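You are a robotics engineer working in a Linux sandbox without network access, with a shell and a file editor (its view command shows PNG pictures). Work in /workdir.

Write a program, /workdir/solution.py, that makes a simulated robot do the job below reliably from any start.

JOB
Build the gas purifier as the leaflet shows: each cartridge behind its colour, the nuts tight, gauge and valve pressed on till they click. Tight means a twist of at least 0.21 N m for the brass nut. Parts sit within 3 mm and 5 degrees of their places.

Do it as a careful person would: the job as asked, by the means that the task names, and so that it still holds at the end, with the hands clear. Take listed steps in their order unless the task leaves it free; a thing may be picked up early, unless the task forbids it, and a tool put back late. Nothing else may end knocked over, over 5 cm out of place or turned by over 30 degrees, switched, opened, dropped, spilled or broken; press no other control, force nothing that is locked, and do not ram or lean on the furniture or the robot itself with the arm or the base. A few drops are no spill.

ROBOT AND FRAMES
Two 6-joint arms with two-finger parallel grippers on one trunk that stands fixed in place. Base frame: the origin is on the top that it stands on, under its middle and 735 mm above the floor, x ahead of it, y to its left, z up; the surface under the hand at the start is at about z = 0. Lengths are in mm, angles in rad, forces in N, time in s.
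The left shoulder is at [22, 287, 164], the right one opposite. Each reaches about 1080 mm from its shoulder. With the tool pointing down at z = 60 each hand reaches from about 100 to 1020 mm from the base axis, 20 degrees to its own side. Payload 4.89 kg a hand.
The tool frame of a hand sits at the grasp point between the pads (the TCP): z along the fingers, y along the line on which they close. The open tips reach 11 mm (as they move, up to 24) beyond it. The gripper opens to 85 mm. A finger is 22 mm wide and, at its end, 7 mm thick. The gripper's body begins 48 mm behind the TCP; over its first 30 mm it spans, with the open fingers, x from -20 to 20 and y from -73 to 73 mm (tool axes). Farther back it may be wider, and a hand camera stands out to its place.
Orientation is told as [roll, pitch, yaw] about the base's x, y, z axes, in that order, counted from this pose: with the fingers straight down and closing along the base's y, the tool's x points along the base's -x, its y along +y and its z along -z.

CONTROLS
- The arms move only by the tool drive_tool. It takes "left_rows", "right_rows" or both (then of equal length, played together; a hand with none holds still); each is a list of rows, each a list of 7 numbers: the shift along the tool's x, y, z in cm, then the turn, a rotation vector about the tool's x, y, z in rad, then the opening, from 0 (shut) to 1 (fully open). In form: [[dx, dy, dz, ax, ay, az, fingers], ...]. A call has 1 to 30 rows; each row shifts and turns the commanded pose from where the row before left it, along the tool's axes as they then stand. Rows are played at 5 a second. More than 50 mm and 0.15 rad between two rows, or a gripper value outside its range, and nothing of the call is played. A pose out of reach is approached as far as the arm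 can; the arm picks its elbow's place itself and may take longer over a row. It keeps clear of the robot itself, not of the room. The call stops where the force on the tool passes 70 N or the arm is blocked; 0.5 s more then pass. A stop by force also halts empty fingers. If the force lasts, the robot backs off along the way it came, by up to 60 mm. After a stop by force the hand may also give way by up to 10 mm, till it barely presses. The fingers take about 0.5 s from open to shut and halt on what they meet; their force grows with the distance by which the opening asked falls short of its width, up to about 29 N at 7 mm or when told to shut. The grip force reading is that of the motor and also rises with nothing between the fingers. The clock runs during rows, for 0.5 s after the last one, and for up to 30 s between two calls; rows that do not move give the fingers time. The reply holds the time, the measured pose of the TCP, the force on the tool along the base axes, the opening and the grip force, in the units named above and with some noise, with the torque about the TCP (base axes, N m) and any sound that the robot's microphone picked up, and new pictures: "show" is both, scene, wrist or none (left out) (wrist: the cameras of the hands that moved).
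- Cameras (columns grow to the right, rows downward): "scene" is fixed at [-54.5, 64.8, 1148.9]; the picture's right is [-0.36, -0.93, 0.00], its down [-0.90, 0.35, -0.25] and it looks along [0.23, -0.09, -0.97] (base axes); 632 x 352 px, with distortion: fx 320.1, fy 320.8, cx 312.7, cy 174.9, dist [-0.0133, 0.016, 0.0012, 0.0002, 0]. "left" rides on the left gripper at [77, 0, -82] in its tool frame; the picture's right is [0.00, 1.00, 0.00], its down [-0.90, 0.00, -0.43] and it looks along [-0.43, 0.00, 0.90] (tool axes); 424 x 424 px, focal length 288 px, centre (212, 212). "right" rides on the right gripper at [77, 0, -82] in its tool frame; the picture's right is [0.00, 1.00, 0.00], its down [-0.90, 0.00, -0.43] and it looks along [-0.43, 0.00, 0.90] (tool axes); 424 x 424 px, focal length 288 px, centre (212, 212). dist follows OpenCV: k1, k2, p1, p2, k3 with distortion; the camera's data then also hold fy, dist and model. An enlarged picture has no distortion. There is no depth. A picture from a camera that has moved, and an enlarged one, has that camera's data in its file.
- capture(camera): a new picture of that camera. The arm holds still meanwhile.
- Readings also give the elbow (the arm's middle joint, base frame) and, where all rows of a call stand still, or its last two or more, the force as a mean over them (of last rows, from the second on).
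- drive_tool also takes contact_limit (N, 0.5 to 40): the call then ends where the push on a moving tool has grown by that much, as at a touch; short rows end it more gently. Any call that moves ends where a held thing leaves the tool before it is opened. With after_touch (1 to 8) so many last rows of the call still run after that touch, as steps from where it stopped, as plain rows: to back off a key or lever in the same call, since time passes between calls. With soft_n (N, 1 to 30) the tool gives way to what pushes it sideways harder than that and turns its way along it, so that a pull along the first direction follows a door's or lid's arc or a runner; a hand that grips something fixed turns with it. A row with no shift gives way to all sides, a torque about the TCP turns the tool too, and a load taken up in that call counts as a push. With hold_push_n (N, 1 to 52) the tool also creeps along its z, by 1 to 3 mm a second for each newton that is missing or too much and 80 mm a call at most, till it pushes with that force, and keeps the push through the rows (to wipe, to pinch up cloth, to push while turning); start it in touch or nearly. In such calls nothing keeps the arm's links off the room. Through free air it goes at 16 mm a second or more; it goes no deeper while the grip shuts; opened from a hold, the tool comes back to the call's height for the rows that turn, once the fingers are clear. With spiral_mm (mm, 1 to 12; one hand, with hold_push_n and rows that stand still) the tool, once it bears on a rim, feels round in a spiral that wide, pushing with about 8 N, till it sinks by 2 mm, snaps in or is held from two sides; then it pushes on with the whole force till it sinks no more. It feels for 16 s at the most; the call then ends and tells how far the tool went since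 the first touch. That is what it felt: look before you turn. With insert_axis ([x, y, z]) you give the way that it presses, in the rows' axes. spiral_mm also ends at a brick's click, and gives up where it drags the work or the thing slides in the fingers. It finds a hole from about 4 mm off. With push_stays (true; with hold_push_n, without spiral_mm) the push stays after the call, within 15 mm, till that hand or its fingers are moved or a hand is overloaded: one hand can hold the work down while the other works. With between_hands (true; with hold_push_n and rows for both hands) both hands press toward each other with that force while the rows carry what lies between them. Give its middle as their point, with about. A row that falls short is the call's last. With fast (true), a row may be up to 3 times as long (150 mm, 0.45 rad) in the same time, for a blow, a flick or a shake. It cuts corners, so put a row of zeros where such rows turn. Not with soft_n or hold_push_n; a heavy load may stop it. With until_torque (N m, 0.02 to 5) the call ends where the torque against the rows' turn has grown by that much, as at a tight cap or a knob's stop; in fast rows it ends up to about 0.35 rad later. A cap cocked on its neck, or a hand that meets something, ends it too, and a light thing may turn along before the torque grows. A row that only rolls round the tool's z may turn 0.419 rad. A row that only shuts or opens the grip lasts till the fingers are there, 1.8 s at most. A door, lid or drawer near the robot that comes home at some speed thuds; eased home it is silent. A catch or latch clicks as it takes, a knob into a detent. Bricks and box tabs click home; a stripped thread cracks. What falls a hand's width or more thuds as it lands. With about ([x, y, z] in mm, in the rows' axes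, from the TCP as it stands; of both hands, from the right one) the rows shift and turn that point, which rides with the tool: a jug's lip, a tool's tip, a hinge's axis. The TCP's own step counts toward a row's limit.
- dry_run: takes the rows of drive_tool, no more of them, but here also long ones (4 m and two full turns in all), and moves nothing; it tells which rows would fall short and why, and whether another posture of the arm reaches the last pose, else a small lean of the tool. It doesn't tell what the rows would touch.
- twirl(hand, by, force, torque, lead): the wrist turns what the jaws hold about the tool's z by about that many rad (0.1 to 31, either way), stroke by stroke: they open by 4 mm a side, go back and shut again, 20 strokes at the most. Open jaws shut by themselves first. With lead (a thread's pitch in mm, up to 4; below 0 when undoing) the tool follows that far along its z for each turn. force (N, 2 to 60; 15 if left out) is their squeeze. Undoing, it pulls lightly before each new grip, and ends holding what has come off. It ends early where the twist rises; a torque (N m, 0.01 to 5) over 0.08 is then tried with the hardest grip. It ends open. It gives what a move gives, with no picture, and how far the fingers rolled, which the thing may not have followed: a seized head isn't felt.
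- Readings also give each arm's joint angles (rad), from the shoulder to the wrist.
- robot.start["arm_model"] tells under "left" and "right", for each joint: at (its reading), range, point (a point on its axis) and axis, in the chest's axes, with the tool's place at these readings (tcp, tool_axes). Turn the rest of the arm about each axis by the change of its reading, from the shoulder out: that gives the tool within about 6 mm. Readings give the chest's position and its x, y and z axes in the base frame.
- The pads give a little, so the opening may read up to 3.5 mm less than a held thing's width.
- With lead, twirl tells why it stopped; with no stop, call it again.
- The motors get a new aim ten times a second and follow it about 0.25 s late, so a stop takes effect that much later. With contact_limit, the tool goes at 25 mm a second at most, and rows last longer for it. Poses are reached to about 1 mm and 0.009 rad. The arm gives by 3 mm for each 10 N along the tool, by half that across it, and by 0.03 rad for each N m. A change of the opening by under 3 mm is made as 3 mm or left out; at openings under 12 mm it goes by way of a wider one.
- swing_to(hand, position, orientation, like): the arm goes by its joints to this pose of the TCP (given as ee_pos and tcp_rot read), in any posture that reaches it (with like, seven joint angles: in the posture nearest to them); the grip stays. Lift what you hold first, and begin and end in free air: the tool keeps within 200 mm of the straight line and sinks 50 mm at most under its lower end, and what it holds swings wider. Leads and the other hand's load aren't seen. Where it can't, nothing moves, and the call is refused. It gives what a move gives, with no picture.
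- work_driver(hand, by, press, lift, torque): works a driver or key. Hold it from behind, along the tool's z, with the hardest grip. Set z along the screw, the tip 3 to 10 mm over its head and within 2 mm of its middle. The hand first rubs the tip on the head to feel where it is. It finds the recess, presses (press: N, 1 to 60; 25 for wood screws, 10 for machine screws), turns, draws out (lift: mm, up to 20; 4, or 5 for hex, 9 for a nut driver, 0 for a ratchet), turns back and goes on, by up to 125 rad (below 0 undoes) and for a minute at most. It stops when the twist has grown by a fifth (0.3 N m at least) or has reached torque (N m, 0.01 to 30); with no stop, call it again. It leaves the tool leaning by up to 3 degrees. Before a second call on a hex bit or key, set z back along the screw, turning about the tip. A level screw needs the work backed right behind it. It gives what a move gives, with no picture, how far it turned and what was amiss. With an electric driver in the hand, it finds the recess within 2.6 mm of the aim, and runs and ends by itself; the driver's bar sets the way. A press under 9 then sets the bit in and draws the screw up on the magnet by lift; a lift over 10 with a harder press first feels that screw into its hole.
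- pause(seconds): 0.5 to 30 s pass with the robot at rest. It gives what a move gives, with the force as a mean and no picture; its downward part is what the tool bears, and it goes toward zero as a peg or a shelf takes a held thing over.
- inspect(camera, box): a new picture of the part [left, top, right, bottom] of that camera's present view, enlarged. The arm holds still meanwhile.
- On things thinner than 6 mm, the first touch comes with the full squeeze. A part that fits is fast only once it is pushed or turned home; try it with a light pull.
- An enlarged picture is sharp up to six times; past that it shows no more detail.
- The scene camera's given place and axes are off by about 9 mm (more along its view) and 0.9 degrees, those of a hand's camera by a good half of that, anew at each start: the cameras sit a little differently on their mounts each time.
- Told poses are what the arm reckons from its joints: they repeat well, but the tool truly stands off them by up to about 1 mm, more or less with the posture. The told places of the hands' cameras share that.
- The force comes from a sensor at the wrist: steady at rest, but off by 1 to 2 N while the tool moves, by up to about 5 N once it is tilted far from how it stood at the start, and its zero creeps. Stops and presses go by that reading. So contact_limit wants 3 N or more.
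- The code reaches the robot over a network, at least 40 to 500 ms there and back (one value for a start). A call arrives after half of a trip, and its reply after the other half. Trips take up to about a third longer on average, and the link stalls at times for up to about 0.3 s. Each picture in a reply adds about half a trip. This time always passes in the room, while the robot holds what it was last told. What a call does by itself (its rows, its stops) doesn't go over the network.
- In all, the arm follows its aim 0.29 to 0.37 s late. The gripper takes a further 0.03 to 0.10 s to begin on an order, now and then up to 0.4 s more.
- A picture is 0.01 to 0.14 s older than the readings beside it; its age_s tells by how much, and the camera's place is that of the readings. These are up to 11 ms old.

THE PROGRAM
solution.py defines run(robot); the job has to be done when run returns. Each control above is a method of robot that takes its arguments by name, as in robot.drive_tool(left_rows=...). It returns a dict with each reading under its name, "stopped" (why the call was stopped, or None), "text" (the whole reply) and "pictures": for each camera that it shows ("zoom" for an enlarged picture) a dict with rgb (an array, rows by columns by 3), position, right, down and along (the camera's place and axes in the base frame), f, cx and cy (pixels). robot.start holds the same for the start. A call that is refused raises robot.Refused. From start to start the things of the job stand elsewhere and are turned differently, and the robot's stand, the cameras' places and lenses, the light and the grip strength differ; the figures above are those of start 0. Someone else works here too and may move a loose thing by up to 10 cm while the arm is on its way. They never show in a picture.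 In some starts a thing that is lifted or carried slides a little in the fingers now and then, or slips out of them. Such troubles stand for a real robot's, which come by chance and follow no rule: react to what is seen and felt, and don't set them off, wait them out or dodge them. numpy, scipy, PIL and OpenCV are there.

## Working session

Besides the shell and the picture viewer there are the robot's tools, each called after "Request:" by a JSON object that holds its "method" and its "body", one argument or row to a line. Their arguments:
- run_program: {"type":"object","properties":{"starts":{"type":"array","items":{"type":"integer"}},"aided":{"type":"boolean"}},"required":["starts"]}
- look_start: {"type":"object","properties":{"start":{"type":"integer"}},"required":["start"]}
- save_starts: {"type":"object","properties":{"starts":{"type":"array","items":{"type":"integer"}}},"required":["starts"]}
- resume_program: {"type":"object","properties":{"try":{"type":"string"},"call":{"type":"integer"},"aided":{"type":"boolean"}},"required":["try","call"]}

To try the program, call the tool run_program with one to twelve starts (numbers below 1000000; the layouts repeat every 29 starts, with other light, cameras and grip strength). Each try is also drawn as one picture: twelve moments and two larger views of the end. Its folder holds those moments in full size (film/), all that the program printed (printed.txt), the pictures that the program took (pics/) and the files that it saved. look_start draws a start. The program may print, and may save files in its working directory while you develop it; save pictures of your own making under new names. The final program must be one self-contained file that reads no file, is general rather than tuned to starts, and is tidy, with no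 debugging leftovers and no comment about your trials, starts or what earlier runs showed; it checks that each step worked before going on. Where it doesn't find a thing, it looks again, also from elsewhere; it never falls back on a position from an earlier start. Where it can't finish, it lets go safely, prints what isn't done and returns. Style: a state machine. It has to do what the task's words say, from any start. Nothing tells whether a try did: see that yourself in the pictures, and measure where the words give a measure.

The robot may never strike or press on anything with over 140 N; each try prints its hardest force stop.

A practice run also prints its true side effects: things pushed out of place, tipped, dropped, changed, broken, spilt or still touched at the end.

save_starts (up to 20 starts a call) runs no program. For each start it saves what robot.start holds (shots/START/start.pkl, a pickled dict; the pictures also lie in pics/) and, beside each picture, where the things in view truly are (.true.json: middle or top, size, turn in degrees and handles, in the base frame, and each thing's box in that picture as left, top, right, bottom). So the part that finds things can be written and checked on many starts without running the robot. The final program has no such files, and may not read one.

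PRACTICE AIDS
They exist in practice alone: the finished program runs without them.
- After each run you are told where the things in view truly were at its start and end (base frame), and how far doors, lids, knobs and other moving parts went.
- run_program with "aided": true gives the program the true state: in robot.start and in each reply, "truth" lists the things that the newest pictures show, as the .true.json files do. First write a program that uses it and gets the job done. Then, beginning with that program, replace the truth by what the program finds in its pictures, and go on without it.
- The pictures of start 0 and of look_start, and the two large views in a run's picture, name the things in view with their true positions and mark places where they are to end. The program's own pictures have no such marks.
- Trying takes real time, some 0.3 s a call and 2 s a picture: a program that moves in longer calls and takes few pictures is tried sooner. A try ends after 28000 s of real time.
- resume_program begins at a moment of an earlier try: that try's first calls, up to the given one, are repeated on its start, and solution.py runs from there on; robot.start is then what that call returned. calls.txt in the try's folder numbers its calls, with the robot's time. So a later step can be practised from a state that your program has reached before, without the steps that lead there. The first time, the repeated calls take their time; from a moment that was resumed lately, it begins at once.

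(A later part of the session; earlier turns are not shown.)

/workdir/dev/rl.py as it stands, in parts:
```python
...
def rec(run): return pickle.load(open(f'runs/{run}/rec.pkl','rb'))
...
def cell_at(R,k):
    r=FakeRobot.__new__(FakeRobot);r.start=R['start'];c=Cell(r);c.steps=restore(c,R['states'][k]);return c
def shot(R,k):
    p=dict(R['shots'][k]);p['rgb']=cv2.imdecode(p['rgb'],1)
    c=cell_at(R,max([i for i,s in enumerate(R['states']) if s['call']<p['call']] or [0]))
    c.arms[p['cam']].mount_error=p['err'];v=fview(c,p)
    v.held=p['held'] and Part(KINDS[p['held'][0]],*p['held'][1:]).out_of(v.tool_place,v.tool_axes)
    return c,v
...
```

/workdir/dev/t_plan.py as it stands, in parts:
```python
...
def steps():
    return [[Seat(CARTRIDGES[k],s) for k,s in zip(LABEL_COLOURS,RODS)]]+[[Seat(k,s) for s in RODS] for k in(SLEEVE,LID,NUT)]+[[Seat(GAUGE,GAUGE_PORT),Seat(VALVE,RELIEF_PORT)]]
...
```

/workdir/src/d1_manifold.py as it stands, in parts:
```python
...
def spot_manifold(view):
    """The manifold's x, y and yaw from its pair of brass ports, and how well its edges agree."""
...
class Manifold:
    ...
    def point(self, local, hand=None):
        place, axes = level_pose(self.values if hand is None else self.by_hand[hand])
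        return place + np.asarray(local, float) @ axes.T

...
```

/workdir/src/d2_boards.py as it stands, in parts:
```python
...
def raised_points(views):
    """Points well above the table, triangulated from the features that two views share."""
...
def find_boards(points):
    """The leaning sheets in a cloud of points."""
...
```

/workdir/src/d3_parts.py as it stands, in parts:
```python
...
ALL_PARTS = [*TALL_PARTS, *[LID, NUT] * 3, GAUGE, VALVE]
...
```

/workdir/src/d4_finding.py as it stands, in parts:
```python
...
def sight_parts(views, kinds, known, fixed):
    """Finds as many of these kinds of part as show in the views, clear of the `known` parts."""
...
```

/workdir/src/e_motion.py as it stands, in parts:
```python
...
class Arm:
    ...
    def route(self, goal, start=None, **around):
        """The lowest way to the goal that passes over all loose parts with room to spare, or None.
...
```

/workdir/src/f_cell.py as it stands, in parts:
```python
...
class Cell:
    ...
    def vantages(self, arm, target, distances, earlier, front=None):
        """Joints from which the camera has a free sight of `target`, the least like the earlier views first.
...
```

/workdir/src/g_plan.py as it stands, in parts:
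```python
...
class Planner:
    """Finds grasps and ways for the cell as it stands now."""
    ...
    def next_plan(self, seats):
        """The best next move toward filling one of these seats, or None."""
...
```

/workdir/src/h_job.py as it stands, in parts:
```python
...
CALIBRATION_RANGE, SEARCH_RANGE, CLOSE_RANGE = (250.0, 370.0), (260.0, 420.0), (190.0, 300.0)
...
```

```bash
cd /workdir && cat src/h_job.py
```

```text
# ---------------------------------------------------------------- the job

FIRST_LOOKS = ((-0.1, 0.0), (-0.6, 0.0), (-0.6, 0.5))
OVERVIEWS = {"right": ((0.0, -0.55), (0.0, -0.1), (0.6, -0.1), (0.6, -0.6), (1.15, -0.6), (1.15, -0.2), (-0.6, -0.6)),
             "left": ((0.5, -0.6), (0.5, -0.1), (0.0, -0.1), (0.0, -0.55), (-0.7, -0.6))}
CALIBRATION_VIEWS = 8
CALIBRATION_RANGE, SEARCH_RANGE, CLOSE_RANGE = (250.0, 370.0), (260.0, 420.0), (190.0, 300.0)
MOST_SEARCHES, MOST_PLANS, MOST_TROUBLES = 16, 60, 25
TOUCH, LIGHT_PULL, PRESS_FORCES = 5.0, 4.0, (24.0, 32.0, 40.0)
THREAD_PITCH, THREAD_START, TIGHT_TORQUE = 1.25, 151.5, 0.3
SEAT_TOLERANCE, MOST_SWING = 2.5, 0.06


class State(Enum):
    SURVEY = auto()
    CALIBRATE = auto()
    CHOOSE = auto()
    SEARCH = auto()
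    APPROACH = auto()
    GRASP = auto()
    CARRY = auto()
    SET_DOWN = auto()
    ALIGN = auto()
    LOWER = auto()
    TIGHTEN = auto()
    PRESS = auto()
    RELEASE = auto()
    VERIFY = auto()
    RECOVER = auto()
    WITHDRAW = auto()
    DONE = auto()


class Job:
    """The state machine: each state is a method of its name that gives the next state."""

    def __init__(self, robot):
        self.cell = Cell(robot)
        self.steps = None
        self.plan, self.plans_made, self.troubles = None, 0, 0
        self.shunned, self.searched, self.views = [], [], []
        self.searches_left = MOST_SEARCHES
        self.grip, self.fastened = None, False

    def run(self):
        state = State.SURVEY
        while state is not State.DONE:
            try:
                state = getattr(self, state.name.lower())()
            except Trouble as trouble:
                print(f"{state.name.lower()}: {trouble}")
                self.troubles += 1
                state = State.RECOVER if self.troubles < MOST_TROUBLES + 5 else State.WITHDRAW

    # -- getting to know the cell

    def survey(self):
        """Looks over the table from high up. The arms turn only after a first look for tall things."""
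        cell, self.views = self.cell, []
        for arm in cell.arms.values():
            inward = arm.joints[0]
            for lean, sway in FIRST_LOOKS:
                if arm.route(high_pose(inward, lean, sway)) is not None:
                    arm.travel(high_pose(inward, lean, sway))
                    self.views.append(cell.look(arm))
            cell.park(arm)
        self.take_stock(TALL_PARTS)
        for hand, poses in OVERVIEWS.items():
            for pose in poses + cell.random.normal(0, 0.15 * min(self.troubles, 1), np.shape(poses)):
                if cell.reach(cell.arms[hand], high_pose(*pose)):
                    self.views.append(cell.look(cell.arms[hand]))
            self.take_stock(TALL_PARTS if hand == "right" else ALL_PARTS)
        if cell.manifold is None:
            raise Trouble("the manifold is not to be seen")
        cell.floor = 0.0
        cell.widen_work_area([part.middle for part in cell.loose] + list(cell.manifold.envelope().corners()))
        cell.map_bare_table(self.views)
        return State.CHOOSE

    def take_stock(self, kinds):
        """Finds the manifold, the leaflets and these kinds of part in the views so far."""
        cell = self.cell
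        values, share = max(map(spot_manifold, self.views), key=lambda spotted: spotted[1], default=(None, 0.0))
        if share > 0.5:
            cell.manifold = Manifold(values)
            for view in self.views:
                cell.manifold.add_view(view)
            cell.manifold.calibrate(cell.arms)
            for view in self.views:
                view.refresh()
        points = raised_points(self.views)
        if cell.manifold is not None:
            points = points[cell.manifold.envelope().distance(points) > 20]
        cell.boards = find_boards(points)
        cell.loose = sight_parts(self.views, kinds, [], cell.fixed())

    def calibrate(self):
        """Measures the manifold and both cameras from close views, and reads the colour labels."""
        cell, manifold = self.cell, self.cell.manifold
        middle, front = manifold.point([-20, 0, 55]), -heading(manifold.yaw)
        for arm in cell.arms.values():
            views = []
            for _ in range(CALIBRATION_VIEWS):
                if cell.go_to_see(arm, middle, CALIBRATION_RANGE, views):
                    views.append(cell.look(arm, manifold.envelope().corners()))
                    manifold.add_view(views[-1])
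        manifold.calibrate(cell.arms)
        for hand in ("right", "right", "left", "left", "right"):
            arm, views = cell.arms[hand], [view for view, _ in manifold.views]
            if manifold.read_labels() is None and cell.go_to_see(arm, middle, SEARCH_RANGE, views, front):
                manifold.add_view(cell.look(arm, manifold.envelope().corners()))
        colours = manifold.read_labels()
        if colours is None:
            raise Trouble("the colour labels cannot be read")
        self.steps = [[Seat(CARTRIDGES[colour], rod) for colour, rod in zip(colours, RODS)],
                      *([Seat(kind, rod) for rod in RODS] for kind in (SLEEVE, LID, NUT)),
                      [Seat(VALVE, RELIEF_PORT), Seat(GAUGE, GAUGE_PORT)]]
        return State.CHOOSE

    def search(self):
        """Looks for the missing parts from one more place, and at what it finds from yet another."""
        cell, target = self.cell, self.search_target()
        self.searched.append(target)
        self.searches_left -= 1
        view = self.look_at(target)
        for guess in cell.sight_missing([view]) if view else ():
            second = self.look_at(guess.middle)
            cell.add_found(cell.sight_missing([view, second] if second else [view], [guess.kind]))
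        return State.CHOOSE

    def search_target(self):
        """Where a lost part was last seen, or else the nearest place that has been seen least."""
        cell = self.cell
        if cell.lost and len(self.searched) < 2:
            return at_height(cell.lost[-1].middle, 25.0)
        spots = np.concatenate([TABLE_GRID, np.full(TABLE_GRID.shape[:2] + (1,), 25.0)], -1)[25::8, ::8]
        seen = np.zeros(spots.shape[:2])
        for view in self.views:
            sharpness = np.minimum(400 / np.linalg.norm(spots - view.place, axis=-1), 1.0) ** 2
            seen += sharpness * view.sample(view.without(cell.fixed() + cell.loose), view.project(spots))
        centre = cell.lost[-1].middle if cell.lost else cell.manifold.point([0, 0, 0])
        cost = seen + np.linalg.norm(spots - centre, axis=-1) / 200
        for target in self.searched:
            cost += 3 * (np.linalg.norm(spots - target, axis=-1) < 90)
        bases = [Post(arm.kinematics.foot, 80.0, 100.0) for arm in cell.arms.values()]
        cost[np.min([thing.distance(spots) for thing in cell.fixed() + cell.loose + MAST + bases], 0) < 12] = np.inf
        return spots[np.unravel_index(cost.argmin(), cost.shape)]

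    def look_at(self, target, points=None):
        """A view of the target from a new side, or None if neither hand gets a sight of it."""
        for hand in ("right", "left"):
            arm = self.cell.arms[hand]
            if self.cell.go_to_see(arm, target, SEARCH_RANGE, self.views):
                self.views.append(self.cell.look(arm, points))
                return self.views[-1]
        return None

    # -- deciding

    def choose(self):
        """Finds what is missing first; then plans the next move of the leaflet's first open step."""
        cell, self.plan = self.cell, None
        if self.troubles >= MOST_TROUBLES or self.plans_made >= MOST_PLANS:
            return State.WITHDRAW
        if cell.missing() and self.searches_left > 0:
            return State.SEARCH
        if self.steps is None:
            return State.CALIBRATE
        if not cell.missing():
            self.searched, self.views, self.searches_left = [], [], MOST_SEARCHES
        seats = next(filter(None, ([seat for seat in step if not seat.done] for step in self.steps)), [])
        self.plan, self.plans_made = Planner(cell, self.shunned).next_plan(seats), self.plans_made + 1
        return State.APPROACH if self.plan else State.WITHDRAW

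    # -- taking a part

    def approach(self):
        """Goes over the part, and looks from two heights whether it and its neighbours are still there."""
        cell, plan, arm = self.cell, self.plan, self.plan.arm
        cell.park(cell.arms[OTHER[arm.name]], plan.parking)
        arm.set_opening(plan.part.kind.opening)
        arm.travel(plan.pick.far_joints(arm))
        known, view = len(cell.loose), cell.look(arm)
        cell.recheck(view)
        if len(cell.loose) == known and self.follow_part(view, 16):
            arm.go(plan.pick.backed(plan.pick.clear), plan.pick.axes)
            if self.follow_part(cell.look(arm, plan.part.corners()), 6):
                return State.GRASP
            arm.go(plan.pick.backed(plan.pick.far))
        if len(cell.loose) < known:
            self.views = [cell.look(arm)]
            cell.add_found(cell.sight_missing(self.views))
        return State.CHOOSE

    def follow_part(self, view, within):
        """Moves the grasp to where the view shows the part; False if a new plan is needed."""
        cell, plan, part = self.cell, self.plan, self.plan.part
        found = measure_resting(view, part, cell.fixed() + cell.loose, within)
        if found is None:
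            self.shun(plan.pick)
            cell.lose(part)
            if sum(flat_distance(position, plan.pick.position) < 25 for _, position, _ in self.shunned) > 4:
                cell.look_alikes.append(part)
            return False
        axes = turn_between(part.axis * [1, 1, 0], found.axis * [1, 1, 0]) @ plan.pick.axes
        part.foot, part.axis = found.foot, found.axis
        picks = Planner(cell, []).stances(plan.arm, plan.parking, plan.hold, [(part.foot, axes)], [part])
        picks = [pick for pick in picks if pick.way @ plan.pick.way > 0.99]
        if not picks or picks[0].room < min(plan.pick.room, AMPLE_ROOM) - 3:
            return False
        plan.pick = picks[0]
        return True

    def shun(self, stance):
        self.shunned.append((self.plan.arm.name, stance.position, stance.axes))

    def grasp(self):
        """Takes the part and lifts it."""
        plan = self.plan
        self.take(plan.part, plan.pick, plan.pick.position)
        self.cell.loose.remove(plan.part)
        plan.arm.go(plan.pick.backed(plan.pick.far))
        return State.CARRY

    def take(self, part, stance, position):
        """Comes down round the part, shuts the fingers, and notes how it shows between them."""
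        arm, self.fastened = self.plan.arm, False
        arm.settle(position + stance.clear * stance.way, stance.axes)
        if arm.feel(position, TOUCH, 3.0) and np.linalg.norm(arm.position - position) > 2:
            self.shun(stance)
            raise Trouble(f"the hand met something on its way to the {part.kind.name}")
        arm.settle(position, stance.axes)
        hold = part.into(arm.position, arm.axes)
        arm.set_opening(0)
        if not arm.grips(part.kind):
            raise Trouble(f"the fingers did not shut on the {part.kind.name}")
        arm.held = Part(hold.kind, hold.foot * [1, 0, 1], unit(hold.axis * [1, 0, 1]))
        self.grip = Grip(self.cell.look(arm, arm.carried().corners()), arm.held)

    def check_grip(self):
        """Looks whether the part has moved between the pads; False if that cannot be told."""
        arm = self.plan.arm
        seen = self.grip.measure(self.cell.look(arm, self.grip.held.out_of(arm.position, arm.axes).corners()))
        arm.held = seen or arm.held
        return seen is not None

    def carry(self):
        """Takes the part over its place. One that has shifted too much to be fitted is taken back."""
        plan, arm = self.plan, self.plan.arm
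        arm.travel(plan.place.far_joints(arm))
        seen = self.check_grip()
        if plan.seat and not (seen and np.linalg.norm(arm.held.axis - plan.hold.axis) < MOST_SWING):
            raise Trouble(f"the {plan.part.kind.name} has shifted in the fingers")
        return State.ALIGN if plan.seat else State.SET_DOWN

    # -- putting a part in its place

    def set_down(self):
        """Lowers the part until the table bears it, and lets go."""
        arm, place, outcome = self.plan.arm, self.plan.place, self.plan.outcome
        axes = turn_between(place.axes @ arm.held.axis, outcome.axis) @ place.axes
        position = outcome.foot - axes @ arm.held.foot
        arm.go(position + 20 * place.way, axes)
        if not arm.feel(position - 4 * UP, TOUCH):
            raise Trouble(f"the {outcome.kind.name} did not come to rest on the table")
        self.cell.loose.append(Part.resting(outcome.kind, arm.carried().middle, outcome.axis))
        self.let_go(place)
        return State.CHOOSE

    def let_go(self, stance):
        arm = self.plan.arm
        arm.held = None
        arm.set_opening(self.plan.part.kind.opening)
        self.draw_back(stance)

    def draw_back(self, stance):
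        arm = self.plan.arm
        arm.go(arm.position + max((stance.backed(stance.far) - arm.position) @ stance.way, 0.0) * stance.way)

    def seat_point(self, height):
        return self.cell.manifold.point([*self.plan.seat.spot, height], self.plan.arm.name)

    def align(self):
        """Holds the part upright just over its rod or port."""
        plan, arm = self.plan, self.plan.arm
        axes = turn_between(plan.place.axes @ arm.held.axis, UP) @ plan.place.axes
        entry = self.seat_point(self.cell.manifold.pins[plan.seat.spot].top + 4)
        arm.settle(entry - axes @ arm.held.foot, axes, arm.held.foot)
        return State.LOWER

    def lower(self):
        """Lowers the part until it bears; where that is on an edge, feels round for the way in."""
        arm, kind = self.plan.arm, self.plan.seat.kind
        deepest, highest = {NUT: (NUT.seat, THREAD_START + 1.8), GAUGE: (GAUGE.seat, PORT_TOP - 5),
                            VALVE: (VALVE.seat, PORT_TOP - 5)}.get(kind, (kind.seat, kind.seat + SEAT_TOLERANCE))
        for spiral in (3.0, 5.0, None):
            if not arm.feel(arm.position + (deepest - 5 - arm.carried().foot[2]) * UP, TOUCH):
                break
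            self.check_grip()
            if arm.carried().foot[2] < highest:
                return {NUT: State.TIGHTEN, GAUGE: State.PRESS, VALVE: State.PRESS}.get(kind, State.RELEASE)
            if spiral:
                arm.push(9.0, spiral_mm=spiral, insert_axis=(-UP @ arm.axes).tolist())
                arm.go(arm.position + 2 * UP)
        raise Trouble(f"the {kind.name} does not go down on its place")

    def tighten(self):
        """Screws the nut down, setting the hand back on the rod's line between calls."""
        arm, hold = self.plan.arm, self.plan.hold
        height, arm.held = arm.carried().foot[2], None
        for turns in (0.5, 2.5, 2.5, 1.5, 1.5, 1.5, 1.5):
            reply = self.cell.call("twirl", hand=arm.name, by=2 * np.pi * turns, lead=THREAD_PITCH,
                                   torque=TIGHT_TORQUE)
            arm.asked_opening = arm.opening
            self.fastened = "torque asked" in (reply["stopped"] or "")
            if self.fastened:
                return State.RELEASE
            height = max(height - abs(reply["fingers rolled"]) / (2 * np.pi) * THREAD_PITCH, NUT.seat + 1)
            arm.settle(self.seat_point(height + hold.foot[2]), turn_between(arm.axes[:, 2], -UP) @ arm.axes)
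        raise Trouble("the nut does not come tight")

    def press(self):
        """Presses the gauge or valve on until it clicks, and tries it with a light pull."""
        arm = self.plan.arm
        for force in PRESS_FORCES:
            clicked = "snap" in arm.push(force)["text"]
            home = arm.carried().foot[2] < arm.held.kind.seat + SEAT_TOLERANCE
            self.fastened = (clicked or home) and self.holds_fast()
            if self.fastened:
                return State.RELEASE
        raise Trouble(f"the {arm.held.kind.name} does not click on")

    def holds_fast(self):
        arm = self.plan.arm
        for _ in range(14):
            arm.go(arm.position + 1.0 * UP)
            if arm.reading("force")[2] < -LIGHT_PULL:
                return True
        return False

    def release(self):
        self.let_go(self.plan.place)
        return State.VERIFY

    def verify(self):
        """Checks in pictures that the part sits on its place. One that sits high or loose is taken again."""
        cell, plan, arm, kind = self.cell, self.plan, self.plan.arm, self.plan.seat.kind
        part, seen, self.views = Part(kind, self.seat_point(kind.seat), UP), None, []
        with cell.supposing(None, Part(kind, part.at(8.0), UP)):
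            for again in range(3):
                if again and not cell.go_to_see(arm, part.at(kind.height), CLOSE_RANGE, self.views):
                    break
                self.views.append(cell.look(arm, part.corners()))
                seen = measure_seated(self.views[-1], part, cell.loose[:-1] + cell.boards) or seen
                if seen and abs(seen.foot[2] - part.foot[2]) < SEAT_TOLERANCE:
                    break
            if seen:
                arm.travel(plan.place.far_joints(arm))
        if seen is None:
            cell.lose(Part.resting(kind, part.foot, UP))
            return State.CHOOSE
        rise = seen.foot[2] - part.foot[2]
        if rise < SEAT_TOLERANCE and (self.fastened or kind not in (NUT, GAUGE, VALVE)):
            plan.seat.done = True
            cell.fitted.append(part)
            self.searches_left += 2
            return State.CHOOSE
        self.troubles += 1
        if self.troubles >= MOST_TROUBLES:
            return State.WITHDRAW
        self.take(seen, plan.place, plan.place.position + rise * UP)
        return State.LOWER

    # -- setbacks and the end

    def recover(self):
        """Backs the hand away. A part still in it goes back where it was taken; any other is sought anew."""
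        cell, plan = self.cell, self.plan
        if plan is None:
            return State.CHOOSE if cell.surroundings else State.SURVEY
        arm, kind = plan.arm, plan.part.kind
        gaps = [flat_distance(stance.position, arm.position) for stance in (plan.pick, plan.place)]
        stance = (plan.pick, plan.place)[int(np.argmin(gaps))] if min(gaps) < 60 else None
        taken = plan.part not in cell.loose and kind in cell.missing()
        on_seat = taken and plan.seat and gaps[1] < 25
        if arm.held and arm.grips(kind):
            if stance:
                self.draw_back(stance)
            plan.hold = plan.part.into(plan.pick.position, plan.pick.axes)
            plan.place, plan.seat = plan.pick, None
            return State.CARRY
        if on_seat:
            return State.RELEASE
        if taken:
            cell.lose(Part.resting(kind, arm.position, UP))
        arm.held = None
        arm.set_opening(kind.opening)
        if stance:
            self.draw_back(stance)
        return State.CHOOSE

    def withdraw(self):
        """Leaves the hands empty and high over the work, and tells what is not done."""
        for arm in self.cell.arms.values():
            try:
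                if arm.held:
                    arm.feel(arm.position - (arm.carried().corners()[:, 2].min() + 4) * UP, TOUCH)
                    kind, arm.held = arm.held.kind, None
                    arm.set_opening(kind.opening)
                self.cell.park(arm)
            except Trouble as trouble:
                print(trouble)
        left = ["all of it"] if self.steps is None else [seat.kind.name for step in self.steps for seat in step
                                                         if not seat.done]
        print(f"Not done: {', '.join(left)}." if left else "The purifier is built.")
        return State.DONE


def run(robot):
    Job(robot).run()
```

```bash
cd /workdir && for f in rec an rl t_plan why sub off lay full; do echo "#### $f"; cat dev/$f.py; done
```

```text
#### rec
import pickle,time,traceback
SHOTS=[];TAG=[''];NC=[0];TRUTH={};STATES=[]
_log=open('log.txt','w')
def LOG(*a): print(*a,file=_log,flush=True)
def R(x,n=1): return np.round(np.array(x,float),n).tolist()
_call=Cell.call
def _rec(s,name,**kw):
    r=_call(s,name,**kw);NC[0]+=1
    ex=[l for l in r['text'].split('\n') if not l.startswith(('t:','left_','right_','chest','truth','taken','head pan','hardest','stops so','stopped')) and 'joints allow' not in l]
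    if name in('capture','inspect'):
        p=dict(list(r['pictures'].values())[0]);arm=s.arms[kw['camera']]
        p.update(tag=TAG[0],call=NC[0],cam=kw['camera'],read={k:v for k,v in s.readings.items() if k.startswith(('left','right'))},truth=r.get('truth'),t=s.readings['t'],err=arm.mount_error.copy(),held=arm.held and (arm.held.kind.name,arm.held.foot.copy(),arm.held.axis.copy()))
        p['rgb']=cv2.imencode('.png',np.asarray(p['rgb'],np.uint8))[1]
        SHOTS.append(p);TRUTH['last']=r.get('truth')
    elif ex or (r['stopped'] and 'as much as was asked' not in r['stopped']): LOG('    ',NC[0],name,r.get('t'),(r['stopped'] or '')[:160],ex)
    return r
Cell.call=_rec
def P(p): return None if p is None else f"{p.kind.name.split()[0] if p.kind.name.split()[0] not in('brass','relief') else p.kind.name.split()[1]}{R(p.foot)}{'' if p.axis[2]>.9999 else R(p.axis,3)}"
def snapshot(j):
    c=j.cell;m=c.manifold;pp=lambda L:[(p.kind.name,p.foot.copy(),p.axis.copy()) for p in L]
    return dict(call=NC[0],read={k:v for k,v in c.readings.items() if k.startswith(('left','right','t')) and k not in('text','truth')},loose=pp(c.loose),fitted=pp(c.fitted),lost=pp(c.lost),boards=[dict(vars(b)) for b in c.boards],man=m and (m.values.copy(),{h:v.copy() for h,v in m.by_hand.items()}),
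      err={h:a.mount_error.copy() for h,a in c.arms.items()},work=list(c.work_places),bare=None if c.bare_table is None else c.bare_table.astype(np.float16),steps=j.steps and [[(s.kind.name,s.spot,s.done) for s in st] for st in j.steps],shunned=list(j.shunned),floor=c.floor)
def _wrap(name):
    f=getattr(Job,name)
    def g(j):
        TAG[0]=name;t=time.process_time();n=NC[0];t0=j.cell.readings['t'];ns=len(SHOTS)
        if name=='choose': STATES.append(snapshot(j))
        try: r=f(j)
        except Trouble as e:
            LOG(f'{n} t{t0:.0f} {name} TROUBLE {e}');raise
        c=j.cell;pl=j.plan;x=''
        if name=='survey': x=f"views {len(j.views)} man {R(c.manifold.values,2)} boards {[(R(b.place[:2],0),R(b.yaw,2)) for b in c.boards]} "+' '.join(P(p) for p in c.loose)+f' missing {[k.name for k in c.missing()]}'
        if name=='calibrate': x=f"views {[sum(v.arm.name==h for v,_ in c.manifold.views) for h in HANDS]} {[R(v,3) for v in c.manifold.by_hand.values()]} {c.manifold.read_labels()}"
        if name=='search': x=f"target {R(j.searched[-1],0)} last {P(c.loose[-1])} missing {[k.name for k in c.missing()]}"
        if name=='choose' and pl: x=f"#{len(STATES)-1} {P(pl.part)} {pl.arm.name} park {pl.parking[0]:.2f} pick z{R(pl.pick.axes[:,2],2)} r{pl.pick.room:.0f}/{pl.place.room:.0f} -> {pl.seat.spot if pl.seat else P(pl.hold.out_of(pl.place.position,pl.place.axes))}"
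        if name=='approach': x=P(pl.part)+(f' lost {[P(p) for p in c.lost]} last {P(c.loose[-1])}' if r is State.CHOOSE else '')
        if name in('grasp','carry'): x=f"{P(pl.arm.held)} open {pl.arm.opening:.1f}"
        if name in('lower','press'): x=f"{P(pl.arm.carried())} F{R(pl.arm.reading('force'))}"
        LOG(f'{n} t{t0:.0f} s{ns} {name}>{r.name} cpu{time.process_time()-t:.0f} {x}');return r
    setattr(Job,name,g)
for _s in State:
    if _s is not State.DONE: _wrap(_s.name.lower())
def near_truth(p):
    T=[t for t in TRUTH.get('last') or [] if p.kind.name.split()[-1] in t['name'] and 'centre' in t]
    t=min(T,key=lambda t:np.linalg.norm(np.array(t['centre'])-p.middle),default=None)
    return '' if t is None else f"err {R(p.middle-t['centre'])} tilt {t.get('tilt')}"
_fp=fit_part;SH=[0]
def fit_part(*a):
    r=_fp(*a);SH[0]=r[1];return r
def _logged(name):
    f=globals()[name]
    def g(view,part,*a):
        r=f(view,part,*a);LOG('      ',f's{len(SHOTS)-1}',name,'None' if r is None else f"d{R(r.foot-part.foot)} ax{R(r.axis-part.axis,3)}",f'sh{SH[0]:.2f}',near_truth(part),'|',near_truth(r) if r else '');return r
    globals()[name]=g
for _n in('measure_resting','measure_seated'): _logged(_n)
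_gm=Grip.measure
def _m(g,v):
    r=_gm(g,v);a,b=g.held.out_of(v.tool_place,v.tool_axes),r and r.out_of(v.tool_place,v.tool_axes)
    LOG('      ',f's{len(SHOTS)-1}','measure_held','None' if r is None else f"d{R(b.middle-a.middle)} ax{R(b.axis-a.axis,3)}",'sh1.0',near_truth(a),'|',near_truth(b) if r else '');return r
Grip.measure=_m
_feel=Arm.feel
def _f(a,*k):
    r=_feel(a,*k)
    if a.held: LOG('       feel',r,P(a.carried()),R(a.reading('force')))
    return r
Arm.feel=_f
_run=run
def run(robot):
    try: _run(robot)
    except Exception: print(traceback.format_exc()[-1500:]);LOG(traceback.format_exc())
    finally: pickle.dump(dict(shots=SHOTS,states=STATES,start={k:v for k,v in robot.start.items() if k not in('pictures',)}),open('rec.pkl','wb'))
#### an
"""anomalies of runs: python dev/an.py 023"""
import os,sys,re,glob,ast
for d in sorted(glob.glob(f'runs/{sys.argv[1]}*'),key=lambda s:int(s.split('start')[-1])):
    try: L=open(d+'/log.txt').read().split('\n')
    except OSError: continue
    print('==',d,L[-2].split()[1] if len(L)>1 else '')
    out=[]
    for l in L:
        s=l.strip()
        m=re.match(r's\d+ measure_(\w+) (None|d(\[.*?\]) ax(\[.*?\])) sh([\d.]+)(.*)',s)
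        if m:
            errs=[ast.literal_eval(e) for e in re.findall(r'err (\[.*?\])',m[6])];tl=re.findall(r'tilt (\d+)',m[6])
            bad=m[2]=='None' or float(m[5])<0.42
            if m[2]!='None':
                dd=max(map(abs,ast.literal_eval(m[3])))
                bad|=dd>(6 if m[1]=='resting' else 2.0)
                if errs: bad|=max(map(abs,errs[-1]))>1.7 or (m[1]!='resting' and (max(map(abs,errs[0]))>1.7 or int(tl[0])in range(3,80)))
            if bad: out.append('   '+s.replace('measure_','').replace(' ax[0.0, 0.0, 0.0]','').replace(', ',','))
            continue
        if s.startswith('feel True') or 'twirl' in s and ('torque asked' in s or "['fingers rolled" in s or '[]' in s) or 'heard: snap' in s: continue
        if re.match(r'\d+ t\d+ s\d+ ',s):
            st=s.split()[3];cpu=int(s.split()[4][3:])
            if st in('search>CHOOSE','approach>CHOOSE','verify>LOWER') or st.startswith('recover') or cpu>45 or (st=='choose>APPROACH' and (' left ' in s or not s.endswith(')') or min(map(int,re.search(r' r(\d+)/(\d+)',s).groups()))<8) and len(sys.argv)>2) or st=='choose>WITHDRAW': out.append(s.replace(', ',',')[:170])
            continue
        if s: out.append(s.replace('; the commanded pose is now the measured one','').replace(', ',',')[:200])
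    seen={};out=[o for o in out if seen.setdefault(k:=re.sub(r"[-\d.]+","",o),[]).append(1) or len(seen[k])<=int(os.environ.get("N",3))]
    print("\n".join(out))
#### rl
exec(open('dev/off.py').read())
KINDS={k.name:k for k in ALL_PARTS}
def rec(run): return pickle.load(open(f'runs/{run}/rec.pkl','rb'))
def restore(c,s,read=True):
    pp=lambda L:[Part(KINDS[n],f.copy(),a.copy()) for n,f,a in L]
    c.loose,c.fitted,c.lost=pp(s['loose']),pp(s['fitted']),pp(s['lost']);c.boards=[Board(**b) for b in s['boards']]
    c.manifold=Manifold(s['man'][0]);c.manifold.by_hand=s['man'][1]
    for h in HANDS: c.arms[h].mount_error=s['err'][h]
    c.work_places=[];c.widen_work_area(s['work']);c.bare_table=s['bare'].astype(float);c.floor=s['floor']
    if read: c.readings=s['read']
    return s['steps'] and [[Seat(KINDS[n],sp,d) for n,sp,d in st] for st in s['steps']]
def cell_at(R,k):
    r=FakeRobot.__new__(FakeRobot);r.start=R['start'];c=Cell(r);c.steps=restore(c,R['states'][k]);return c
def shot(R,k):
    p=dict(R['shots'][k]);p['rgb']=cv2.imdecode(p['rgb'],1)
    c=cell_at(R,max([i for i,s in enumerate(R['states']) if s['call']<p['call']] or [0]))
    c.arms[p['cam']].mount_error=p['err'];v=fview(c,p)
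    v.held=p['held'] and Part(KINDS[p['held'][0]],*p['held'][1:]).out_of(v.tool_place,v.tool_axes)
    return c,v
def true_part(v,part):
    T=[t for t in v.pic['truth'] or [] if part.kind.name.split()[-1] in t['name'] and 'centre' in t]
    return min(T,key=lambda t:np.linalg.norm(np.array(t['centre'])-part.middle),default=None)
def show(v,part=None,k=1.4):
    if part is None: return draw(v,np.zeros((0,3)),k=k)
    F=frame_of(part.axis);e=part_edges(part.kind,(v.place-part.foot)@F)
    return draw(v,part.foot+e.points@F.T,k=k)
#### t_plan
exec(open('dev/data.py').read())
from lay import truth
EXTRA={8:[(LID,169,-552),(NUT,122,-290)],1:[(CARTRIDGES['blue'],198,338)]}
MY={}
def world(n):
    c=fcell(n);T=truth(n);c.loose=true_parts(T)
    for k,p in enumerate(c.loose):
        if p.t.get('tilt'): c.loose[k]=Part.resting(p.kind,p.middle,lying_axis(p.kind,np.radians(p.t['yaw']+YO)))
    for k,x,y in EXTRA.get(n,[]): c.loose.append(Part.resting(k,np.array([x,y,0.]),UP))
    L=[t for t in T if t['name']=='purifier leaflet'][0];yaw=np.radians(L['yaw']+90)
    c.boards=[Board(at_height(L['centre'],0)-96*heading(yaw),yaw,214)]
    c.manifold=Manifold([477,197,2.356] if n==23 else [304,MAN[n],0])
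    c.widen_work_area([p.middle for p in c.loose]+list(c.manifold.envelope().corners()))
    c.bare_table=np.where(TABLE_GRID[...,0]>-20,200.,0)
    for h in HANDS:
        a=c.arms[h];setq(c,h,parked(min(a.joints[0],.55) if h=='left' else 0.))
    return c
YO=float(os.environ.get('YO',180))
MAN=pickle.load(open('dev/man.pkl','rb')) if os.path.exists('dev/man.pkl') else {}
def steps():
    return [[Seat(CARTRIDGES[k],s) for k,s in zip(LABEL_COLOURS,RODS)]]+[[Seat(k,s) for s in RODS] for k in(SLEEVE,LID,NUT)]+[[Seat(GAUGE,GAUGE_PORT),Seat(VALVE,RELIEF_PORT)]]
def lean_of(ax): 
    y=ax[:,1];return np.arcsin(np.clip(ax[:,2]@np.array([y[1],-y[0],0]),-1,1))
if __name__=='__main__':
  for n in [int(a) for a in sys.argv[1:]] or range(29):
    c=world(n);out=[];t0=time.time()
    for st in steps():
        for it in range(12):
            todo=[s for s in st if not s.done and any(p.kind is s.kind for p in c.loose)]
            if not todo: break
            t=time.time();pl=Planner(c,[]).next_plan(todo)
            if pl is None:
                out.append('NONE'+str([(p.kind.name[:4],p.middle.round().tolist()[:2]) for p in c.loose if p.kind in [s.kind for s in todo]]))
                c.loose=[p for p in c.loose if p.kind not in [s.kind for s in todo]];break
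            c.loose.remove(pl.part);new=pl.hold.out_of(pl.place.position,pl.place.axes)
            (c.fitted if pl.seat else c.loose).append(new)
            if pl.seat: pl.seat.done=True
            setq(c,OTHER[pl.arm.name],pl.parking);setq(c,pl.arm.name,pl.arm.kinematics.inverse(pl.place.backed(pl.place.far),pl.place.axes))
            l1,l2=lean_of(pl.pick.axes),lean_of(pl.place.axes)
            if not pl.seat or abs(l1)>.01 or pl.room<10 or pl.arm.name=='left' or time.time()-t>6:
                out.append(f"{pl.part.kind.name[:4]}({pl.part.middle[0]:.0f},{pl.part.middle[1]:.0f}){pl.arm.name[0].upper()} {l1:.2f}"+('' if pl.seat else f">{l2:.2f}({new.middle[0]:.0f},{new.middle[1]:.0f})")+f" r{pl.pick.room:.0f}/{pl.place.room:.0f}"+(f" {time.time()-t:.0f}s" if time.time()-t>6 else ''))
        else: out.append('LOOP')
    print(n,f'{time.time()-t0:.0f}s','; '.join(out),flush=True)
#### why
def why(arm,q,riding,ignore=(),other_joints=None):
    c=arm.cell;g=arm.hull(q,riding);o=c.arms[OTHER[arm.name]];pa=o.hull(o.joints if other_joints is None else other_joints,o.riding_balls())
    out=[]
    for t in MAST+[BENCH,Balls(np.vstack(list(pa.values())))]+c.obstacles(ignore):
        for n,b in g.items():
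            if n!='post': d=t.distance(b[:,:3])-b[:,3];out.append((round(float(d.min())),n,int(d.argmin()),t.kind.name if isinstance(t,Part) else type(t).__name__))
    for a in('wrist','hand','fore'):
        for b in('post','shoulder','upper'):
            if a=='fore' and b!='post': continue
            d=np.linalg.norm(g[a][:,None,:3]-g[b][None,:10,:3],axis=-1)-g[a][:,None,3]-g[b][None,:10,3];out.append((round(float(d.min())),a,int(d.min(1).argmin()),'own '+b))
    return sorted(out)[:3]
#### sub
def sub(f,*pairs):
    s=open(f).read()
    for old,new in pairs:
        assert s.count(old)==1,(f,old,s.count(old))
        s=s.replace(old,new)
    open(f,'w').write(s)
def between(f,a,b,new):
    s=open(f).read();assert s.count(a)==1,(f,a,s.count(a));i=s.index(a);j=s.index(b,i+1) if b else len(s)
    open(f,'w').write(s[:i]+new+s[j:])
#### off
import pickle,json,sys,glob,time,os
sys.path.insert(0,'dev')
from mont import mont
for f in sorted(glob.glob('src/*.py')): exec(compile(open(f).read(),f,'exec'))
class FakeRobot:
    Refused=KeyError
    def __init__(s,n=0): s.start=pickle.load(open(f'shots/{n}/start.pkl','rb'))
def fcell(n=0):
    c=Cell(FakeRobot(n));c.floor=0;return c
def fview(c,p):
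    c.readings=p['read'];arm=c.arms[p['cam']]
    v=View(p,arm,c.robot_balls(arm));v.tag=p['tag'];v.pic=p;return v
def setq(c,h,q,opening=85):
    a=c.arms[h];p,ax=a.kinematics.forward(np.array(q,float));r=dict(c.readings)
    r[h+'_joint angles']=[q[0],q[1],0,*q[2:]];r[h+'_ee_pos']=p;r[h+'_tcp_rot']=Rotation.from_matrix(ax@DOWN).as_euler('xyz');r[h+'_opening']=opening;c.readings=r
def draw(view,pts,col=(0,0,255),im=None,k=2):
    if im is None:
        im=cv2.resize(np.clip(view.rgb[:,:,::-1]*np.where(view.open,1,.6)[...,None]+np.where(view.open,0,1)[...,None]*np.array([0,40,0]),0,255).astype(np.uint8),None,fx=k,fy=k,interpolation=cv2.INTER_CUBIC)
    for u in view.project(pts):
        if np.abs(u).max()<5000: cv2.circle(im,tuple(np.round(((u+.5)*k-.5)*8).astype(int)),7,col,-1,cv2.LINE_AA,3)
    return im
#### lay
import json,glob,pickle,numpy as np
def truth(n):
    T={}
    ns=[int(p.split('/')[1]) for p in glob.glob('shots/*')]
    for m in ns:
        if m%29!=n%29: continue
        for f in glob.glob(f'shots/{m}/pics/*.true.json'):
            d=json.load(open(f))
            for t in (d if isinstance(d,list) else d.get('things',d)):
                c=t.get('centre') or t.get('top')
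                T[(t['name'],round(c[0]/8),round(c[1]/8))]=t
    out=[]
    for t in T.values():
        c=t.get('centre') or t.get('top')
        if not any(o['name']==t['name'] and np.hypot(*(np.array(o.get('centre') or o.get('top'))[:2]-c[:2]))<10 for o in out): out.append(t)
    return out
if __name__=='__main__':
    ab={'drying cartridge':'Cb','oxygen cartridge':'Co','carbon cartridge':'Ck','column sleeve':'S','column lid':'L','brass nut':'N','pressure gauge':'G','relief valve':'V','purifier leaflet':'leaf'}
    for n in range(29):
        T=truth(n)
        print(n,' '.join(f"{ab[t['name']]}{'*' if t.get('tilt') else ''}({t['centre'][0]:.0f},{t['centre'][1]:.0f}{',%d'%t['yaw'] if 'leaf' in t['name'] else ''})" for t in sorted(T,key=lambda t:list(ab).index(t['name']) if t['name'] in ab else 99) if t['name'] in ab))
#### full
```

```bash
cd /workdir && ls runs/024_start15 && cat runs/024_start15/log.txt | cut -c1-400 && cat runs/024_start15/printed.txt | tail -20 && tail -12 runs/024_start15/calls.txt | cut -c1-200; free -m; python3 dev/lay.py
```

```text
calls.txt
film
film.png
log.txt
pics
printed.txt
solution.py
0 t0 s0 survey>CHOOSE cpu50 views 18 man [302.38, -69.57, 0.0] boards [([456.0, -93.0], 0.05)] nut[342.6, -289.4, 0.0] lid[242.2, -523.0, 0.0] lid[322.2, -477.8, 0.0] lid[329.8, -375.5, 0.0] carbon[149.5, 61.5, 0.0] sleeve[393.5, -80.7, 0.0] nut[197.4, -368.0, 0.0] nut[134.6, -324.0, 0.0] oxygen[204.0, 310.5, 0.0] sleeve[74.2, 49.5, 0.0] drying[309.5, 257.5, 0.0] gauge[283.5, -268.0, 0.0] valve[45
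39 t67 s18 choose>CALIBRATE cpu0 
55 130.6 s inspect
56 134.3 s drive_tool
57 139.2 s drive_tool
58 139.3 s inspect
59 142.4 s drive_tool
60 142.5 s inspect
61 149.0 s drive_tool
62 149.1 s inspect
63 154.3 s drive_tool
64 154.4 s inspect
65 160.1 s drive_tool
66 160.3 s inspect
               total        used        free      shared  buff/cache   available
Mem:            3984         343        3227          13         636        3641
Swap:              0           0           0
0 Cb(266,184) Co(121,237) Ck(182,70) S(516,293) S(77,89) S(340,82) L(433,-536) L(277,-545) L(49,-283) N(144,-283) N(237,-331) N(219,-415) G(410,-311) V*(296,-439) leaf(593,-102,-90)
1 Co(333,501) Ck(353,241) S(405,-104) S(525,332) S(170,199) L(127,-64) L(264,-376) L(142,-157) N(270,-184) N(301,-277) N(156,-294) G(334,-194) V*(461,-259) leaf(580,5,-88)
2 Cb(320,140) Co(271,270) Ck(174,76) S(416,22) S(163,173) S(392,252) L(118,-39) L(408,-58) L(342,-505) N(348,-236) N(266,-328) N(312,-418) G(411,-290) V(378,-399) leaf(566,-138,-91)
3 Cb(350,291) Co(293,318) Ck(157,122) S(146,-48) S(369,179) S(347,383) L(397,-125) L(118,-129) L(57,-256) N(223,-219) N(339,-193) N(325,-340) G(317,-256) V(399,-266) leaf(568,-131,-83)
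4 Cb(307,149) Co(167,179) Ck(216,122) S(117,79) S(409,72) S(501,99) L(398,-153) L(346,-389) L(425,-452) N(197,-293) N(113,-270) N(195,-467) G(399,-300) V(256,-325) leaf(565,-181,-93)
5 Cb(187,90) Co(282,256) Ck(286,137) S(439,57) S(401,180) S(160,287) L(322,-414) L(427,-40) L(192,-342) N(339,-300) N(192,-257) G(447,-254) V(507,-271) leaf(605,-22,-91)
6 Cb(151,267) Co(241,327) Ck(175,139) S(371,319) S(237,516) S(413,172) L(63,-252) L(416,-29) L(233,-446) N(335,-158) N(129,-134) N(170,-216) G(395,-192) V(468,-226) leaf(591,42,-90)
7 Cb(357,244) Co(225,259) Ck(255,84) S(185,-126) S(164,90) S(412,168) L(314,-439) L(304,-352) L(394,-192) N(171,-262) N(238,-344) N(149,-313) G(361,-274) V*(472,-359) leaf(578,-81,-89)
8 Cb(268,171) Co(228,268) Ck(172,4) S(343,70) S(113,93) S(269,350) L(525,-289) L(135,-72) N(252,-345) N(380,-327) G(420,-267) V(373,-429) leaf(573,10,-86)
9 Cb(192,35) Co(311,265) Ck(216,96) S(73,-92) S(306,90) S(400,26) L(168,-34) L(501,-409) L(379,-218) N(118,-222) N(239,-390) N(290,-477) G(311,-342) V*(323,-409) leaf(575,-93,-99)
10 Cb(167,219) Co(297,309) Ck(111,17) S(125,-114) S(99,100) S(416,336) L(435,-414) L(324,-424) L(45,-246) N(142,-230) N(272,-331) N(206,-335) G(484,-274) V(342,-347) leaf(546,39,-101)
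11 Cb(103,243) Co(334,333) Ck(357,229) S(404,115) S(442,321) S(132,62) L(323,-276) L(157,-304) L(194,-456) N(195,-140) N(191,-207) N(230,-318) G(313,-195) V(397,-152) leaf(585,-9,-92)
12 Cb(122,209) Co(251,311) Ck(298,189) S(186,-26) S(319,307) S(100,133) L(75,-118) L(287,-502) L(409,-70) N(218,-255) N(181,-372) N(299,-413) G(312,-259) V(379,-338) leaf(583,-62,-84)
13 Cb(391,167) Co(222,253) Ck(215,104) S(186,-168) S(149,18) S(318,285) L(408,-187) L(203,-299) N(305,-302) N(111,-286) G(407,-302) V(286,-377) leaf(576,-109,-91)
14 Cb(210,194) Co(147,292) Ck(166,8) S(85,184) S(316,206) S(103,-59) L(251,-525) L(457,-431) L(236,-312) N(94,-227) N(172,-385) N(173,-278) G(361,-311) V*(376,-405) leaf(540,-36,-90)
15 Cb(313,258) Co(207,310) Ck(151,61) S(394,-80) S(78,51) S(323,118) L(241,-524) L(322,-479) N(343,-290) N(136,-324) N(197,-368) G(285,-269) V(458,-348) leaf(551,-94,-88)
16 Cb(298,344) Co(219,299) Ck(338,194) S(318,425) S(140,188) S(425,273) L(137,21) L(416,-87) L(387,-286) N(178,-120) N(111,-217) N(286,-340) G(288,-257) V(405,-191) leaf(589,-75,-91)
17 Cb(222,203) Co(196,291) Ck(235,131) S(423,135) S(313,464) S(404,-80) L(336,-477) L(129,-216) L(118,-299) N(168,-117) N(282,-296) N(240,-361) G(348,-236) V(274,-224) leaf(588,-111,-87)
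18 Cb(225,262) Ck(307,124) S(175,-76) S(83,-65) S(436,156) L(365,-241) L(231,-407) L(158,-314) N(177,-192) N(126,-210) N(309,-432) G(287,-315) V*(415,-393) leaf(555,-119,-87)
19 Cb(183,132) Co(355,208) Ck(301,183) S(180,-129) S(177,201) S(430,-35) L(272,-277) L(216,-448) L(445,-525) N(172,-211) N(146,-290) G(382,-301) V(408,-364) leaf(598,7,-88)
20 Cb(314,270) Co(365,465) Ck(133,194) S(403,3) S(372,90) S(167,284) L(110,-22) L(110,-228) L(381,-104) N(292,-171) N(249,-256) N(199,-211) G(314,-260) V*(445,-171) leaf(568,87,-96)
21 Cb(304,373) Co(296,597) Ck(212,352) S(422,249) S(164,234) S(374,449) L(147,-256) L(147,106) L(357,-320) N(161,-24) N(339,-77) N(202,-106) G(293,-141) V(405,-63) leaf(585,158,-86)
22 Cb(169,2) Co(189,165) Ck(328,101) S(402,87) S(62,106) S(443,348) L(382,4) L(395,-278) L(70,-195) N(243,-310) G(306,-380) V*(435,-395) leaf(580,-113,-96)
23 Cb(220,6) Co(250,-179) Ck(292,17) S(534,13) S(388,-104) S(368,-251) L(578,412) L(582,581) L(908,406) N(663,201) N(751,197) N(847,314) G(625,355) V*(695,450) leaf(279,334,53)
24 Cb(179,80) Co(92,167) Ck(82,-178) S(312,190) S(357,1) S(245,-2) L(355,-458) L(328,-223) L(368,-328) N(291,-395) N(215,-424) N(165,-522) G(453,-387) V(363,-528) leaf(531,-115,-86)
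25 Cb(345,135) Co(324,286) Ck(280,209) S(85,175) S(154,8) S(156,153) L(118,-92) L(46,-252) L(485,-452) N(173,-236) N(226,-321) N(225,-423) G(323,-327) V(467,-320) leaf(566,-20,-94)
26 Cb(171,172) Ck(291,192) S(418,221) S(181,71) S(413,398) L(455,-475) L(410,-352) L(154,-186) N(290,-206) N(228,-281) N(155,-337) G(303,-264) V*(333,-371) leaf(577,-131,-90)
27 Cb(230,233) Co(347,282) Ck(124,69) S(415,-5) S(364,100) S(211,402) L(401,-122) L(226,-260) L(311,-489) N(113,-219) N(294,-275) N(183,-359) G(432,-311) V*(413,-389) leaf(583,9,-91)
28 Cb(327,151) Co(290,274) Ck(129,-43) S(165,-178) S(87,183) S(152,273) L(191,-377) L(362,-553) N(234,-317) N(377,-296) N(236,-485) G(323,-359) V(398,-435) leaf(578,-166,-95)
```

```bash
cd /workdir && ls runs/024_start15/pics | tail -8 && cat runs/024_start15/pics/$(ls runs/024_start15/pics | grep json | tail -1) | head -c 1500; echo; head -12 runs/024_start15/calls.txt; cat runs/024_start15/log.txt | head -1 | cut -c380-
```

```text
074_zoom.json
074_zoom.png
077_zoom.json
077_zoom.png
079_zoom.json
079_zoom.png
082_zoom.json
082_zoom.png
{"position": [369.5, 100.2, 222.6], "right": [0.8417, -0.54, -0.0033], "down": [-0.2976, -0.469, 0.8316], "along": [-0.4506, -0.6988, -0.5554], "f": 296.3, "cx": 218.2, "cy": 218.2, "age_s": 0.09}
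1 2.1 s drive_tool
2 2.2 s capture
3 3.9 s drive_tool
4 4.0 s capture
5 6.0 s drive_tool
6 6.1 s capture
7 8.4 s drive_tool
8 11.3 s drive_tool
9 11.4 s capture
10 13.1 s drive_tool
11 13.2 s capture
12 15.2 s drive_tool
-268.0, 0.0] valve[457.8, -348.0, 0.0] sleeve[321.5, 119.7, 0.0] missing []
```

```bash
cd /workdir && cat > /tmp/mem.py <<'E'
exec(open('dev/rl.py').read())
import resource,tracemalloc
def rss(): return resource.getrusage(resource.RUSAGE_SELF).ru_maxrss//1024
R=rec('024_start9');print('loaded',rss(),len(R['shots']))
vs=[]
for k in range(18):
    c,v=shot(R,k);vs.append(v)
print('views',rss())
t=time.time()
for v in vs: spot_manifold(v)
print('spot',rss(),time.time()-t);t=time.time()
pts=raised_points(vs);print('raised',rss(),time.time()-t);t=time.time()
b=find_boards(pts);print('boards',rss(),time.time()-t);t=time.time()
p=sight_parts(vs,ALL_PARTS,[],c.boards+c.manifold.solids);print('parts',rss(),len(p),time.time()-t)
arm=c.arms['right'];t=time.time()
j=c.vantages(arm,c.manifold.point([-20,0,55]),CALIBRATION_RANGE,[]);print('vant',rss(),time.time()-t)
t=time.time();arm.route(j[0]);print('route',rss(),time.time()-t)
c=cell_at(R,3);t=time.time();Planner(c,[]).next_plan(c.steps[0]);print('plan',rss(),time.time()-t)
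E
python3 /tmp/mem.py
```

```text
loaded 120 147
views 240
spot 282 2.3616220951080322
raised 420 4.737035751342773
boards 420 0.5645604133605957
parts 434 13 14.37221384048462
vant 497 0.3175063133239746
route 497 0.046510934829711914Traceback (most recent call last):
  File "/tmp/mem.py", line 18, in <module>
    c=cell_at(R,3);t=time.time();Planner(c,[]).next_plan(c.steps[0]);print('plan',rss(),time.time()-t)
                                                         ~~~~~~~^^^
TypeError: 'NoneType' object is not subscriptable
```

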